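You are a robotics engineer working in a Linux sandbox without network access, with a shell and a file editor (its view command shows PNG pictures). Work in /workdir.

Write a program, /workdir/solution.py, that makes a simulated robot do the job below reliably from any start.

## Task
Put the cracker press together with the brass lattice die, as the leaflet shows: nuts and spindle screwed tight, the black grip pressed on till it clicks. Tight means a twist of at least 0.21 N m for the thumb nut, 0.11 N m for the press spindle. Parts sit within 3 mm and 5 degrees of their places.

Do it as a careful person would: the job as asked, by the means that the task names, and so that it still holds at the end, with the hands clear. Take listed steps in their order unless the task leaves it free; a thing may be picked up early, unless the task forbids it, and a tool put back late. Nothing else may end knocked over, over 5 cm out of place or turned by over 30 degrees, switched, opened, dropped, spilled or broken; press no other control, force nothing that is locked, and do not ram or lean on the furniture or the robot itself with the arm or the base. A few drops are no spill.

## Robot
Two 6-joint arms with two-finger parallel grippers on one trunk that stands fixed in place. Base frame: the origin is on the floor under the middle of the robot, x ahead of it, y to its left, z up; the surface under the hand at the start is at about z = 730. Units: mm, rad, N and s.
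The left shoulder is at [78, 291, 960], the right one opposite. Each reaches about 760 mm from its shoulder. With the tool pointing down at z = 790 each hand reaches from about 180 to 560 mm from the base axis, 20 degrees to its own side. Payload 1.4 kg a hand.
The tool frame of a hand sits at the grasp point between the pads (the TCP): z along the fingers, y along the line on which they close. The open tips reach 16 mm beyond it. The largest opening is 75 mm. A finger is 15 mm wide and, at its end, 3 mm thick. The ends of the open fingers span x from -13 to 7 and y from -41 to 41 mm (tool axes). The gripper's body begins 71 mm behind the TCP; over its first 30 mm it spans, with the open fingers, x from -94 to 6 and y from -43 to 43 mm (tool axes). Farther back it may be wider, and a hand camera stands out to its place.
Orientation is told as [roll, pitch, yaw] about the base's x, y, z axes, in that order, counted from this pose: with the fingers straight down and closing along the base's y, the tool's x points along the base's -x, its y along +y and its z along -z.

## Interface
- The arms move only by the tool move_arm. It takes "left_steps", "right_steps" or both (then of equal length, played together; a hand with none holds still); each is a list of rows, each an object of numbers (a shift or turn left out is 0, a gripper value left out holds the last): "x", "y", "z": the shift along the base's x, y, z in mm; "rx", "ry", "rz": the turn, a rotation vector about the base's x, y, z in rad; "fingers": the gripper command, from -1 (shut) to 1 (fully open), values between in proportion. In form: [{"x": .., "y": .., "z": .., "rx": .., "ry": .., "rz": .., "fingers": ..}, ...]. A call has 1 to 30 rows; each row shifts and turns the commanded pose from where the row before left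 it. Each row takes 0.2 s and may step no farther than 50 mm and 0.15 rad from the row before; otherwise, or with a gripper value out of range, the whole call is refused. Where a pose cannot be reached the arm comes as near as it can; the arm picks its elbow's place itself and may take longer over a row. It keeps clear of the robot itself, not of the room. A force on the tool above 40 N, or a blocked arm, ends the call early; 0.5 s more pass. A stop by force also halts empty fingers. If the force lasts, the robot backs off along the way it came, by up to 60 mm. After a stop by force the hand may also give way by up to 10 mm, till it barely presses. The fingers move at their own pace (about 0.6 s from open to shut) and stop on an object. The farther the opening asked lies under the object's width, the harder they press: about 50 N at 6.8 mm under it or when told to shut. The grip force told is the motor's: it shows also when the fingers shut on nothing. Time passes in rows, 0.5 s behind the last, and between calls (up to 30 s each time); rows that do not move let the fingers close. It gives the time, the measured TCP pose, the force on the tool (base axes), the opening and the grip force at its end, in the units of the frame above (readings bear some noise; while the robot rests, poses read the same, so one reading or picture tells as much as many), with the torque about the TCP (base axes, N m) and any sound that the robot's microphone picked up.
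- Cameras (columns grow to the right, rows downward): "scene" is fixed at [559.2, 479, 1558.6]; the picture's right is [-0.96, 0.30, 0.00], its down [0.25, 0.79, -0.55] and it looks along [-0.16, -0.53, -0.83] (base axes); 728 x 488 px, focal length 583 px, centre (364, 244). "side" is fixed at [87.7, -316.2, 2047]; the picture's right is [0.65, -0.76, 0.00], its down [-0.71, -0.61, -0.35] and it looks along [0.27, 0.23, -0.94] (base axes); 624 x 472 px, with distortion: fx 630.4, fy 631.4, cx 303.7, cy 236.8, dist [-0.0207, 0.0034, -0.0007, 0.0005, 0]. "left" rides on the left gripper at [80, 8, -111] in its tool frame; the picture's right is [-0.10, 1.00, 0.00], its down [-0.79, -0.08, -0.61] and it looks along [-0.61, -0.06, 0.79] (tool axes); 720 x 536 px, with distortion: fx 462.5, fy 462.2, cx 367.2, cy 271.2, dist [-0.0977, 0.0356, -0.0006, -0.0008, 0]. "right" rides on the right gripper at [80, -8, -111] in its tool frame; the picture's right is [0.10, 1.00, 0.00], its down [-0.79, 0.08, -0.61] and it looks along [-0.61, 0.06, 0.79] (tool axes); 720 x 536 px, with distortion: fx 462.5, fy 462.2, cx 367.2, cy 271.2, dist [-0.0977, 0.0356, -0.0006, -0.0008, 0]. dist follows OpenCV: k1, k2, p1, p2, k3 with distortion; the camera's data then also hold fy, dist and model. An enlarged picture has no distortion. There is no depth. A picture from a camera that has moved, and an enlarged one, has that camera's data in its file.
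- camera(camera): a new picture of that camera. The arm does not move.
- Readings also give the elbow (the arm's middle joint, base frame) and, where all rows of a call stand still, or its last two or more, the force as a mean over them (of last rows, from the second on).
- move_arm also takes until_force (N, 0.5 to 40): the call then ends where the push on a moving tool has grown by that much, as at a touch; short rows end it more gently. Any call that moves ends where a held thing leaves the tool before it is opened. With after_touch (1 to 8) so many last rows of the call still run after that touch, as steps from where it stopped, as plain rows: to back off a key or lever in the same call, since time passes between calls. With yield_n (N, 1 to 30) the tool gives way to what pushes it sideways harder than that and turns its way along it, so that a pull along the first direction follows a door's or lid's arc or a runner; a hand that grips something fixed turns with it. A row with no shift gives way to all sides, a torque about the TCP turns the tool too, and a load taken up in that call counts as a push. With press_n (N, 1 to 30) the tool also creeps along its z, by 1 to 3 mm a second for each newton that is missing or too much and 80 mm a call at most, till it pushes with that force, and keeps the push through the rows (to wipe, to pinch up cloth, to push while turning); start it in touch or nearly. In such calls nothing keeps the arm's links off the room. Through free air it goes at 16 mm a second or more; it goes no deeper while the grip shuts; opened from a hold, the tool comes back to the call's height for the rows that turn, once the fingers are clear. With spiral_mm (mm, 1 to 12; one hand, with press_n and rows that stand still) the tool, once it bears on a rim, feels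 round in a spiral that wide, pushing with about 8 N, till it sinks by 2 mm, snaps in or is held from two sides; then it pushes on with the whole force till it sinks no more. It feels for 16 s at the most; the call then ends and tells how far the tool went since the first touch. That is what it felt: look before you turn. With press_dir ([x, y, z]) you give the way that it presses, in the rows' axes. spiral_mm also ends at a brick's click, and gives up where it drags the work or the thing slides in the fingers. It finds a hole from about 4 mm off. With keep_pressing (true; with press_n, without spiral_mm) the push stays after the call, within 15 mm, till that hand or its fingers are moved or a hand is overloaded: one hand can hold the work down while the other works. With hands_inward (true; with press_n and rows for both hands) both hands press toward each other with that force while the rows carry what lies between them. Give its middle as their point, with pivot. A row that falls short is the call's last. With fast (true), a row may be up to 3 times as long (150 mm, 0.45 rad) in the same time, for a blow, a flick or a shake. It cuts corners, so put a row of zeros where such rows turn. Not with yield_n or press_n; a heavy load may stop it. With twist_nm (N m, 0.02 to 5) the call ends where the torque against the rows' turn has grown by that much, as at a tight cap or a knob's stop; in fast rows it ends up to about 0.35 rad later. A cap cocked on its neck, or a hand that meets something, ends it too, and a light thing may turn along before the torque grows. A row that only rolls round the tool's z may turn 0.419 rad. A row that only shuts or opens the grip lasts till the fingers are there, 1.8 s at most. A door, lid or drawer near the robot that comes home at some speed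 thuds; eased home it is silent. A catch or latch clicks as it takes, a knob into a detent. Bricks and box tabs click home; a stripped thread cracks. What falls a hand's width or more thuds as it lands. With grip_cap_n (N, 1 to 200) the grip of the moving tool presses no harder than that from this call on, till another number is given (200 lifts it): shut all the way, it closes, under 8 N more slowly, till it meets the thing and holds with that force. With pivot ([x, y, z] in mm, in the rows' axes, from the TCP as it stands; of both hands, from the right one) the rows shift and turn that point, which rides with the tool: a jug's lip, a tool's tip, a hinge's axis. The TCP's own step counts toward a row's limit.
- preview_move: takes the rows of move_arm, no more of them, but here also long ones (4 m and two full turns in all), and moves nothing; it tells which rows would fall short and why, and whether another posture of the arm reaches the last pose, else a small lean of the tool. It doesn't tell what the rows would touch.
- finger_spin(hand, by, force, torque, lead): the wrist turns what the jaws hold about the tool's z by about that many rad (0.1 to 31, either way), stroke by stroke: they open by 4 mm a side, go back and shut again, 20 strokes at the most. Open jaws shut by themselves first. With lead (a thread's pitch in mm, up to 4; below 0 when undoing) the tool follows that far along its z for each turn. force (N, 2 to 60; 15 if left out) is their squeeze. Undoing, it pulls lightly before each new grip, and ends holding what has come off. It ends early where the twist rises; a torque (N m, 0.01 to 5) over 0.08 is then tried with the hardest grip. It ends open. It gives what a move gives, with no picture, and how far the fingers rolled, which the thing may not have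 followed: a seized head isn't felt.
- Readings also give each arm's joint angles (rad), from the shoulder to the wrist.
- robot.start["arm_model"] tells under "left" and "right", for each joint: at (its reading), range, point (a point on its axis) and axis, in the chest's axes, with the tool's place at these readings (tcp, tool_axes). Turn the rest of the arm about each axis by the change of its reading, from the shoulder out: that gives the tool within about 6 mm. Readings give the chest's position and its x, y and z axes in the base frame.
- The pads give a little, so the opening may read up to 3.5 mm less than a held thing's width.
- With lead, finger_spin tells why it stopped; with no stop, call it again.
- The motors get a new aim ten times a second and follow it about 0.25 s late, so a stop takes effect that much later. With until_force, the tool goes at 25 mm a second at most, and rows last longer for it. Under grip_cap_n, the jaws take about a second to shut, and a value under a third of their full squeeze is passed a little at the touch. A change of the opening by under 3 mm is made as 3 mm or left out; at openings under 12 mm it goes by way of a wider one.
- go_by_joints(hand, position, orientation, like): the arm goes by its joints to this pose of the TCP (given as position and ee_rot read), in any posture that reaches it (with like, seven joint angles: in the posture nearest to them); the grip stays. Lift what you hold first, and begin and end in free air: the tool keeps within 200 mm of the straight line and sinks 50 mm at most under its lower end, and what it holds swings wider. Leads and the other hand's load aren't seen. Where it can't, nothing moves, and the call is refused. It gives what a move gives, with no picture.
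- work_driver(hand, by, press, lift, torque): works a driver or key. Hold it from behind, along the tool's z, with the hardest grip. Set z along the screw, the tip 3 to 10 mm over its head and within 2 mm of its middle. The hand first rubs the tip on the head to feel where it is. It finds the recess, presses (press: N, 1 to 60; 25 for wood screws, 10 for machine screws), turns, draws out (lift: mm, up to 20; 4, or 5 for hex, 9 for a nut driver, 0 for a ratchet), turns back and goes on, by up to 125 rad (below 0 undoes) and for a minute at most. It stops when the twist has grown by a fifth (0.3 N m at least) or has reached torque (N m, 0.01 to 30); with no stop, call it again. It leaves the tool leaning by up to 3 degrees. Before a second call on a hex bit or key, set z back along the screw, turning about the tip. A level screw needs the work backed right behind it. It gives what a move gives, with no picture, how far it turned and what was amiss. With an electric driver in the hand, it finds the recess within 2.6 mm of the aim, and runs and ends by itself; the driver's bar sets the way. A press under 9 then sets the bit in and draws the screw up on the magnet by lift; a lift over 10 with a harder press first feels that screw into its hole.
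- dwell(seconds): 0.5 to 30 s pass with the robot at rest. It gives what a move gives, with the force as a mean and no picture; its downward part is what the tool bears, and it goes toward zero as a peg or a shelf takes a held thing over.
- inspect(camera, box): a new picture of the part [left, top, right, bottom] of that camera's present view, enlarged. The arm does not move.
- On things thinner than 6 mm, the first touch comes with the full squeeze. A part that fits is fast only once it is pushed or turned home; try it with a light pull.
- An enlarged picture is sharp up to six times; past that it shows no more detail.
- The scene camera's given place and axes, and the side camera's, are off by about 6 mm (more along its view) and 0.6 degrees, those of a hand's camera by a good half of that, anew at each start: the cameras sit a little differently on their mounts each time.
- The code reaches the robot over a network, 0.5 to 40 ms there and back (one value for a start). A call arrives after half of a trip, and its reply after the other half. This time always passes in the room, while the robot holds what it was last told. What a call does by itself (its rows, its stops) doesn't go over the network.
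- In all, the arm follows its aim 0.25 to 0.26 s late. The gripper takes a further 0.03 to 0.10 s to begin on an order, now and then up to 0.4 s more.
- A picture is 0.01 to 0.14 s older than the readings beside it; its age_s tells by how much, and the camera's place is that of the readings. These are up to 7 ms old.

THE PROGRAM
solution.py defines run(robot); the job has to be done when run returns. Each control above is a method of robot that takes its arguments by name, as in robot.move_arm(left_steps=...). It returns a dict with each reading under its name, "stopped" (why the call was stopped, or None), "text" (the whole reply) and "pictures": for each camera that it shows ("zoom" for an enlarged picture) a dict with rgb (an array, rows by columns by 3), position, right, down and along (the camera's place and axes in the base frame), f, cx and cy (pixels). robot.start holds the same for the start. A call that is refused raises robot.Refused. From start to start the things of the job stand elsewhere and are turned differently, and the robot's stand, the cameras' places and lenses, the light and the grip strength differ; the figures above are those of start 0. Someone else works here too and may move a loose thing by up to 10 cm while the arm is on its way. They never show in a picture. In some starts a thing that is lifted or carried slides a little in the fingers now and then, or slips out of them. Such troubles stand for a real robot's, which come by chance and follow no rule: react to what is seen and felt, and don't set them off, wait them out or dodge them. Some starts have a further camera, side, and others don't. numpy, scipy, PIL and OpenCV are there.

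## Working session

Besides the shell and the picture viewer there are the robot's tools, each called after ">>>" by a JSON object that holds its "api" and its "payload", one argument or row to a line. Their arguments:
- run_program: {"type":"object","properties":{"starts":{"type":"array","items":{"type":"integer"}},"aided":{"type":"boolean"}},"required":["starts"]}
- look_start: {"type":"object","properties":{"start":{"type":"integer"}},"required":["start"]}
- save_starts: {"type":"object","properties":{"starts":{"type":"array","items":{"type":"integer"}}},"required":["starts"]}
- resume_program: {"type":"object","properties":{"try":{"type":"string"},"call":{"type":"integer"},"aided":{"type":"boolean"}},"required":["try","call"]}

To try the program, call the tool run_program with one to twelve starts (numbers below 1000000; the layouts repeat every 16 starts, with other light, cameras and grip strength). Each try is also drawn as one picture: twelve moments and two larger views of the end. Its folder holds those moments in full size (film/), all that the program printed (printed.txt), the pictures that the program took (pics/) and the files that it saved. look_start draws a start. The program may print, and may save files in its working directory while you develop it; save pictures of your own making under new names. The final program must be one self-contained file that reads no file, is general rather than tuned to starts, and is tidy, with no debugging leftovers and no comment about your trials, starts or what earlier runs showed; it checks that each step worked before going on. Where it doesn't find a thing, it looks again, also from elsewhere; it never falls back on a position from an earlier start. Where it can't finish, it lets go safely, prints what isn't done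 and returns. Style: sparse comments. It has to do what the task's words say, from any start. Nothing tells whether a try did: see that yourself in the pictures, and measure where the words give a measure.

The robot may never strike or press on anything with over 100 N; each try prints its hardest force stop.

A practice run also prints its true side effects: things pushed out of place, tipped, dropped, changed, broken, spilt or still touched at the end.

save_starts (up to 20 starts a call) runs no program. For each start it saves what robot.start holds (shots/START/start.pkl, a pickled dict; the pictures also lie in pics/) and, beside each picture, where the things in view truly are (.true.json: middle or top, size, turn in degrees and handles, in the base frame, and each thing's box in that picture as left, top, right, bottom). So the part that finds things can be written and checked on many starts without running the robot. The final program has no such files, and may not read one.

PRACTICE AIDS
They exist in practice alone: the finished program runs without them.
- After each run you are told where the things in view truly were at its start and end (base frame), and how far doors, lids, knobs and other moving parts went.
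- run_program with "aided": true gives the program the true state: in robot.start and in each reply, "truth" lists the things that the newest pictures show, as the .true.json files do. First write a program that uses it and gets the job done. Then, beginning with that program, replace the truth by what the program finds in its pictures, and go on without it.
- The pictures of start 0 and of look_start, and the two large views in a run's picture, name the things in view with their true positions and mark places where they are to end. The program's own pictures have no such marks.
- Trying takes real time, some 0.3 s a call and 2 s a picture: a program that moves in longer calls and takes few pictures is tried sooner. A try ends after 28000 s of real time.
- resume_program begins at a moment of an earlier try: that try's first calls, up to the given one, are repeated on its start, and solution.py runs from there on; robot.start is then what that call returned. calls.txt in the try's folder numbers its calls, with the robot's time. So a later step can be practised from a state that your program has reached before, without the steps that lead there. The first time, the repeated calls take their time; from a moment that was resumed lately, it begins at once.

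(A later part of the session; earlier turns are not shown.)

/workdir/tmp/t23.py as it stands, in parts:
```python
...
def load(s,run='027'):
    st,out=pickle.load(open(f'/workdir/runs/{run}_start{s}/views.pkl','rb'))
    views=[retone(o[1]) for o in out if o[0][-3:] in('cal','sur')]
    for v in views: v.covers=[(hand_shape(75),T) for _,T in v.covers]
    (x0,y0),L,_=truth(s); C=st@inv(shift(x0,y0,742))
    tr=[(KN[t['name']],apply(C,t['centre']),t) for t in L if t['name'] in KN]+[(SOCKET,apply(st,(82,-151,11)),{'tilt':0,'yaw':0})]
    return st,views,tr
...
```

View /workdir/runs/065_start153/film.png

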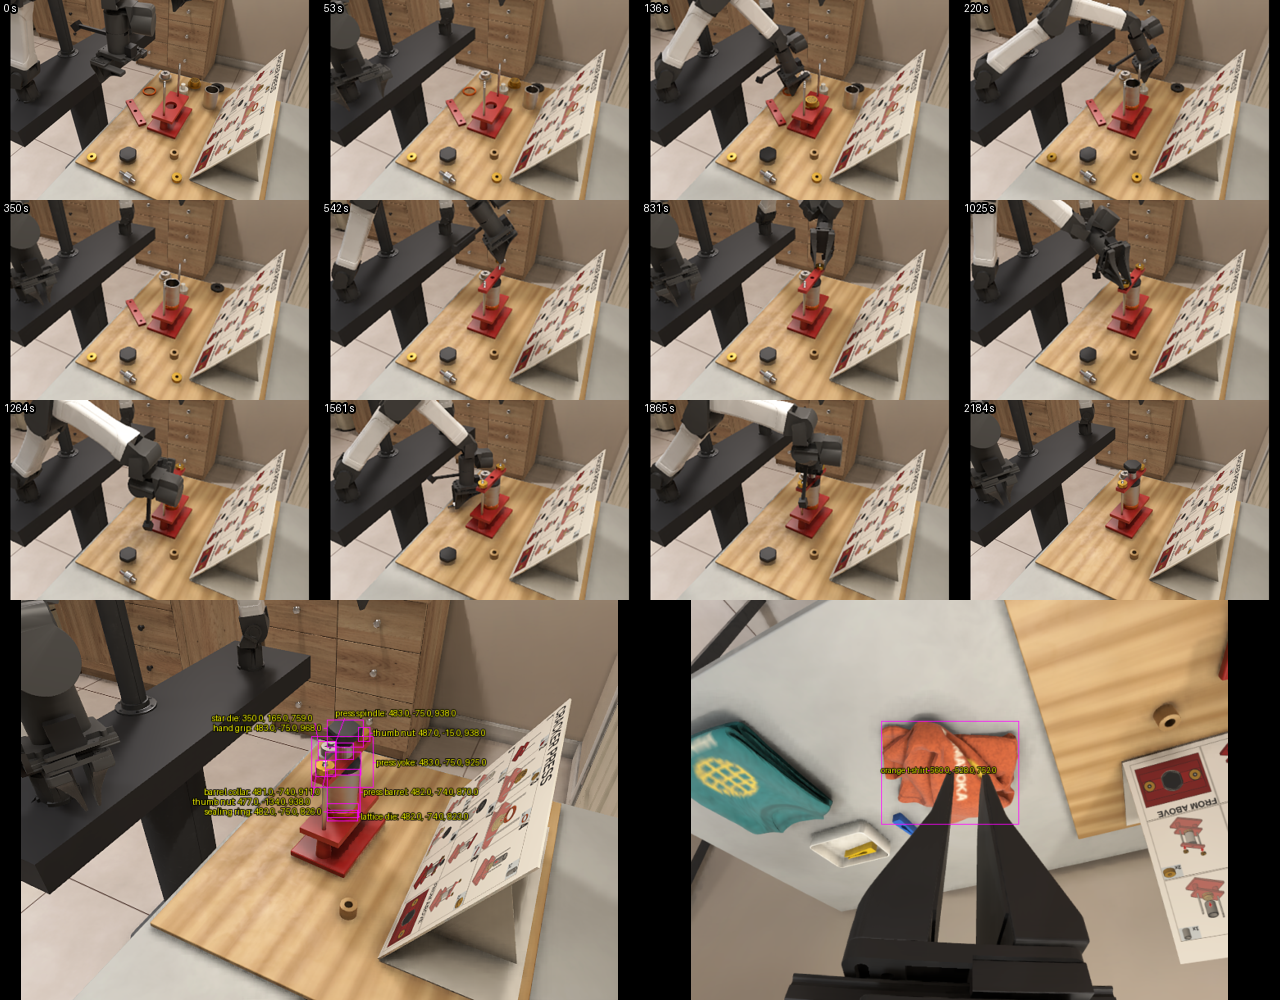

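View /workdir/runs/065_start150/film.png

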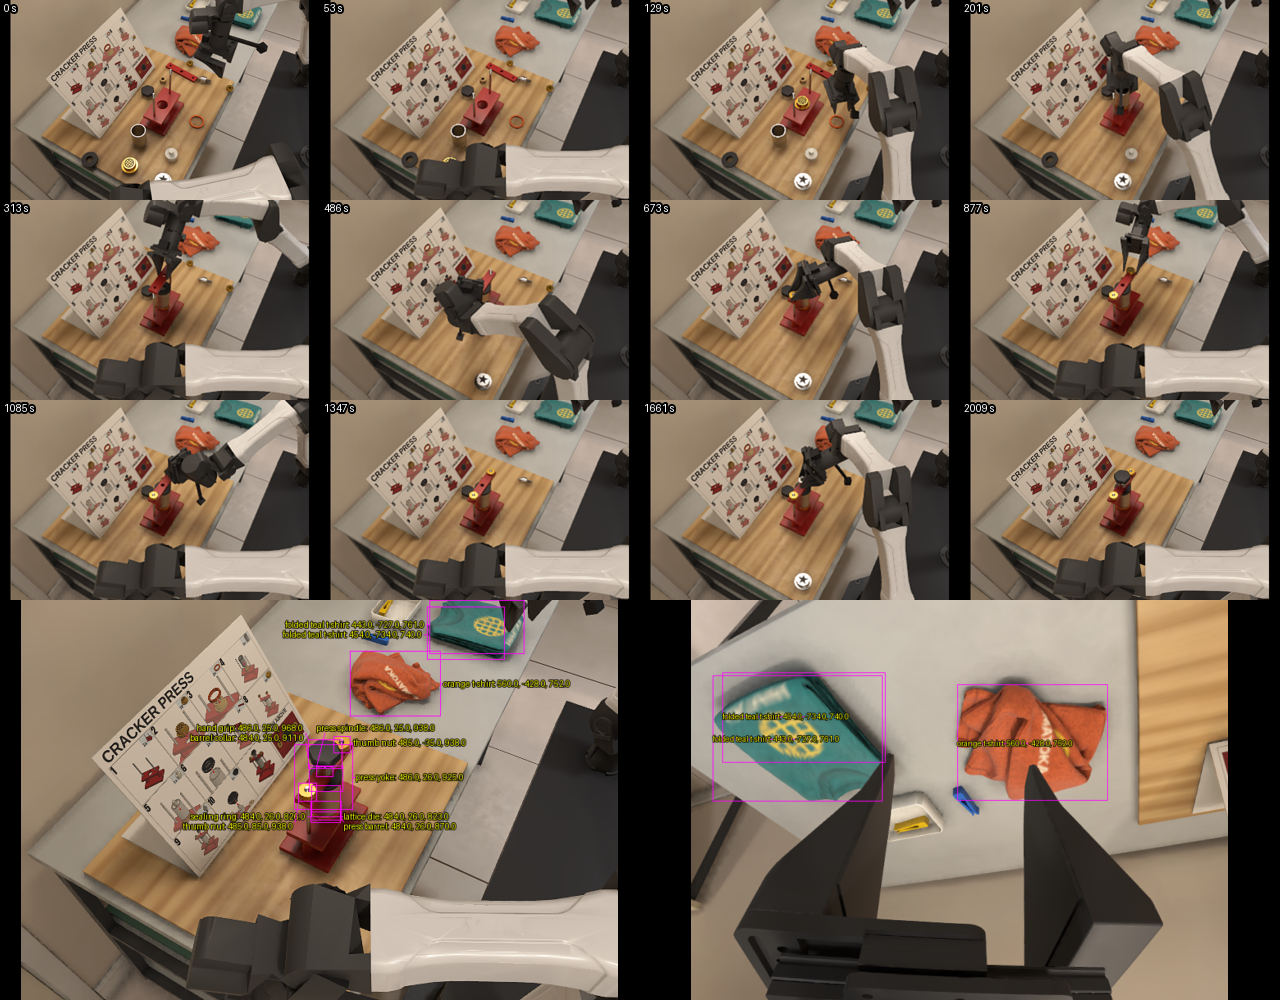

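```bash
cd /workdir && for s in $(seq 149 160); do echo "== $s: $(cmp runs/065_start$s/solution.py solution.py && echo same)"; cat runs/065_start$s/printed.txt; done
```

```text
== 149: same
Setback: the lattice die is not where it was.
The thumb nut is tight at 0.23 N m.
The thumb nut is tight at 0.48 N m.
The spindle is tight at 0.31 N m.
== 150: same
The thumb nut is tight at 0.23 N m.
The thumb nut is tight at 0.26 N m.
The spindle is tight at 0.33 N m.
== 151: same
Setback: the piston is not where it was.
The thumb nut is tight at 0.28 N m.
The thumb nut is tight at 0.30 N m.
The spindle is tight at 0.37 N m.
== 152: same
The thumb nut is tight at 0.34 N m.
The thumb nut is tight at 0.51 N m.
The spindle is tight at 0.42 N m.
== 153: same
Setback: stopped in row 5 (right hand): the held thing left the tool; the commanded pose is now the measured one.
The thumb nut is tight at 0.35 N m.
The thumb nut is tight at 0.43 N m.
Setback: the stand is not where it was.
The spindle is tight at 0.28 N m.
== 154: same
The thumb nut is tight at 0.24 N m.
The thumb nut is tight at 0.32 N m.
The spindle is tight at 0.38 N m.
== 155: same
The thumb nut is tight at 0.32 N m.
The thumb nut is tight at 0.46 N m.
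The spindle is tight at 0.29 N m.
== 156: same
Setback: stopped in row 5 (right hand): the held thing left the tool; the commanded pose is now the measured one.
Setback: stopped in row 5 (right hand): the held thing left the tool; the commanded pose is now the measured one.
The thumb nut is tight at 0.37 N m.
The thumb nut is tight at 0.53 N m.
The spindle is tight at 0.37 N m.
== 157: same
Setback: stopped in row 5 (right hand): the held thing left the tool; the commanded pose is now the measured one.
The thumb nut is tight at 0.54 N m.
The thumb nut is tight at 0.26 N m.
The spindle is tight at 0.21 N m.
== 158: same
The thumb nut is tight at 0.22 N m.
The thumb nut is tight at 0.31 N m.
The spindle is tight at 0.26 N m.
== 159: same
The thumb nut is tight at 0.30 N m.
The thumb nut is tight at 0.35 N m.
The spindle is tight at 0.31 N m.
== 160: same
Setback: the barrel is not where it was.
The thumb nut is tight at 0.25 N m.
The thumb nut is tight at 0.31 N m.
The spindle is tight at 0.32 N m.
Setback: stopped in row 7 (right hand): the held thing left the tool; the commanded pose is now the measured one.
```

```bash
cd /workdir && ls shots | head -30; python3 - <<'E'
import json,glob
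names={}
for f in glob.glob('shots/*/pics/*.true.json')+glob.glob('shots/*/*.true.json'):
    d=json.load(open(f))
    items=d if isinstance(d,list) else d.get('things',d)
    for t in items:
        n=t['name'] if isinstance(t,dict) else t
        names[n]=names.get(n,0)+1
print(names)
E
ls start0/pics; ls tmp | grep -i leaf | head -20
```

```text
0
1
10
11
12
129
13
130
131
14
144
15
2
3
4
5
6
7
8
9
{'lattice die': 80, 'sealing ring': 80, 'press barrel': 80, 'piston': 80, 'barrel collar': 80, 'press yoke': 80, 'thumb nut': 160, 'press spindle': 80, 'hand grip': 80, 'star die': 80, 'press stand': 64, 'orange t-shirt': 28, 'folded teal t-shirt': 48, 'plywood work board': 64, 'leaflet': 16}
000_left.json
000_left.png
000_right.json
000_right.png
000_scene.json
000_scene.png
000_side.json
000_side.png
```

View /workdir/start0/pics/000_scene.png

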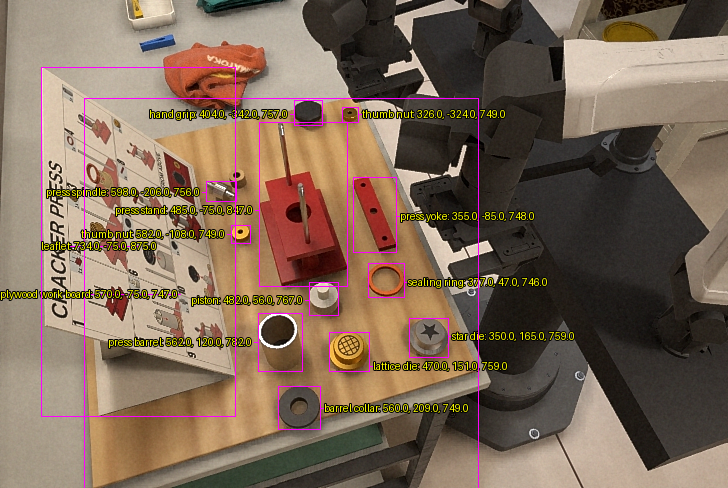

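```bash
cd /workdir && ls runs | head -5; ls runs/001*/pics 2>/dev/null | head -40; ls tmp/*.png | head -60; grep -n -i -E "bush|spacer|spare|decoy|leaflet" solution.py | head -20
```

```text
020_start2
021_start2
022_start2
023_start2
024_start2
tmp/a.png
tmp/b.png
tmp/m0.png
tmp/m1.png
tmp/m2.png
tmp/m3.png
521:LEAFLET = Kind("leaflet", [Solid([(x, y, z) for x, z in ((151, 0), (330, 270), (360, 270), (360, 0))
921:                if t not in skip and t.kind is not LEAFLET and norm(t.T[:2, 3] - T[:2, 3]) < 220]
1224:        T = shift(32 * (thing.kind is LEAFLET)) @ thing.T  # what lies at the leaflet's foot shows in front of it
1257:        possible = LEAFLET.distance(X - self.centre) > min(kind.high - kind.middle) + 2
1420:                if thing.kind is not LEAFLET:
1503:            survey = Survey(views, self.centre, [t for t in self.things if t is not thing and t.kind is not LEAFLET])
1972:        self.fixed = [Thing(FRAME, self.stand), Thing(LEAFLET, shift(*self.centre))]
```

```bash
cd /workdir && ls runs/065_start150/pics | head -20; ls runs/065_start150/film; python3 - <<'E'
from PIL import Image
import glob
f=sorted(glob.glob('/workdir/runs/065_start150/film/*'))
print([ (x.split('/')[-1],Image.open(x).size) for x in f if x.endswith(('png','jpg'))][:4])
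E
```

```text
000_left.json
000_left.png
000_right.json
000_right.png
000_scene.json
000_scene.png
000_side.json
000_side.png
004_left.json
004_left.png
006_left.json
006_left.png
009_left.json
009_left.png
011_left.json
011_left.png
013_left.json
013_left.png
017_right.json
017_right.png
00_0s.png
01_53s.png
02_129s.png
03_201s.png
04_313s.png
05_486s.png
06_673s.png
07_877s.png
08_1085s.png
09_1347s.png
10_1661s.png
11_2009s.png
[('00_0s.png', (640, 400)), ('01_53s.png', (640, 400)), ('02_129s.png', (640, 400)), ('03_201s.png', (640, 400))]
```

```bash
cd /workdir && python3 - <<'E'
import json,glob,numpy as np,cv2
# rectify the leaflet face from the picture that looks at it most squarely
best=[]
for j in glob.glob('runs/065_start150/pics/*.json'):
    d=json.load(open(j))
    if 'position' not in d: continue
    p=np.array(d['position']);a=np.array(d['along']);r=np.array(d['right']);dn=np.array(d['down'])
    c=np.array([730,25,880.])-p
    z=c@a
    if z<100: continue
    u=d['f']*(c@r)/z; v=d['f']*(c@dn)/z
    n=np.array([-270,0,179.]);n/=np.linalg.norm(n)
    s=-(c@n)/np.linalg.norm(c)
    if abs(u)<200 and abs(v)<140: best.append((s*d['f']/z,j))
best.sort(reverse=True);print(best[:8])
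ims=[cv2.imread(j[:-5]+'.png') for _,j in best[:2]]
ims=[cv2.resize(i,(900,670)) for i in ims]
cv2.imwrite('tmp/leaf_check.png',np.vstack(ims))
E
```

```text
[(np.float64(1.2650528203568494), 'runs/065_start150/pics/202_left.json'), (np.float64(1.236385293779451), 'runs/065_start150/pics/1143_left.json'), (np.float64(1.2198029922289806), 'runs/065_start150/pics/1182_left.json'), (np.float64(1.1829318069605075), 'runs/065_start150/pics/1170_left.json'), (np.float64(1.1707230976567955), 'runs/065_start150/pics/1180_left.json'), (np.float64(1.1574968936512384), 'runs/065_start150/pics/1172_left.json'), (np.float64(1.1480915566481917), 'runs/065_start150/pics/073_left.json'), (np.float64(1.1454960884213619), 'runs/065_start150/pics/090_left.json')]
```

View /workdir/tmp/leaf_check.png

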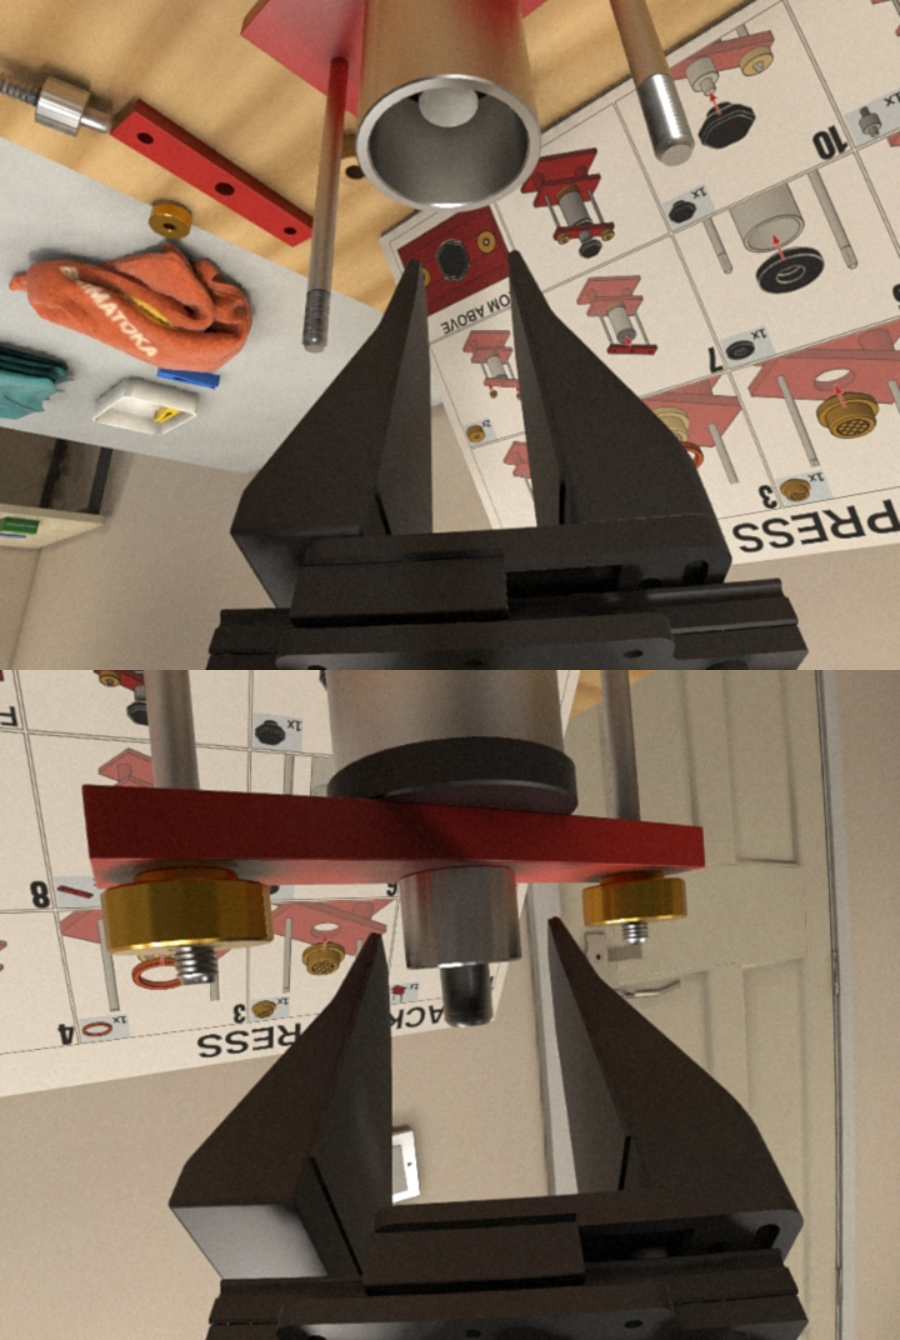

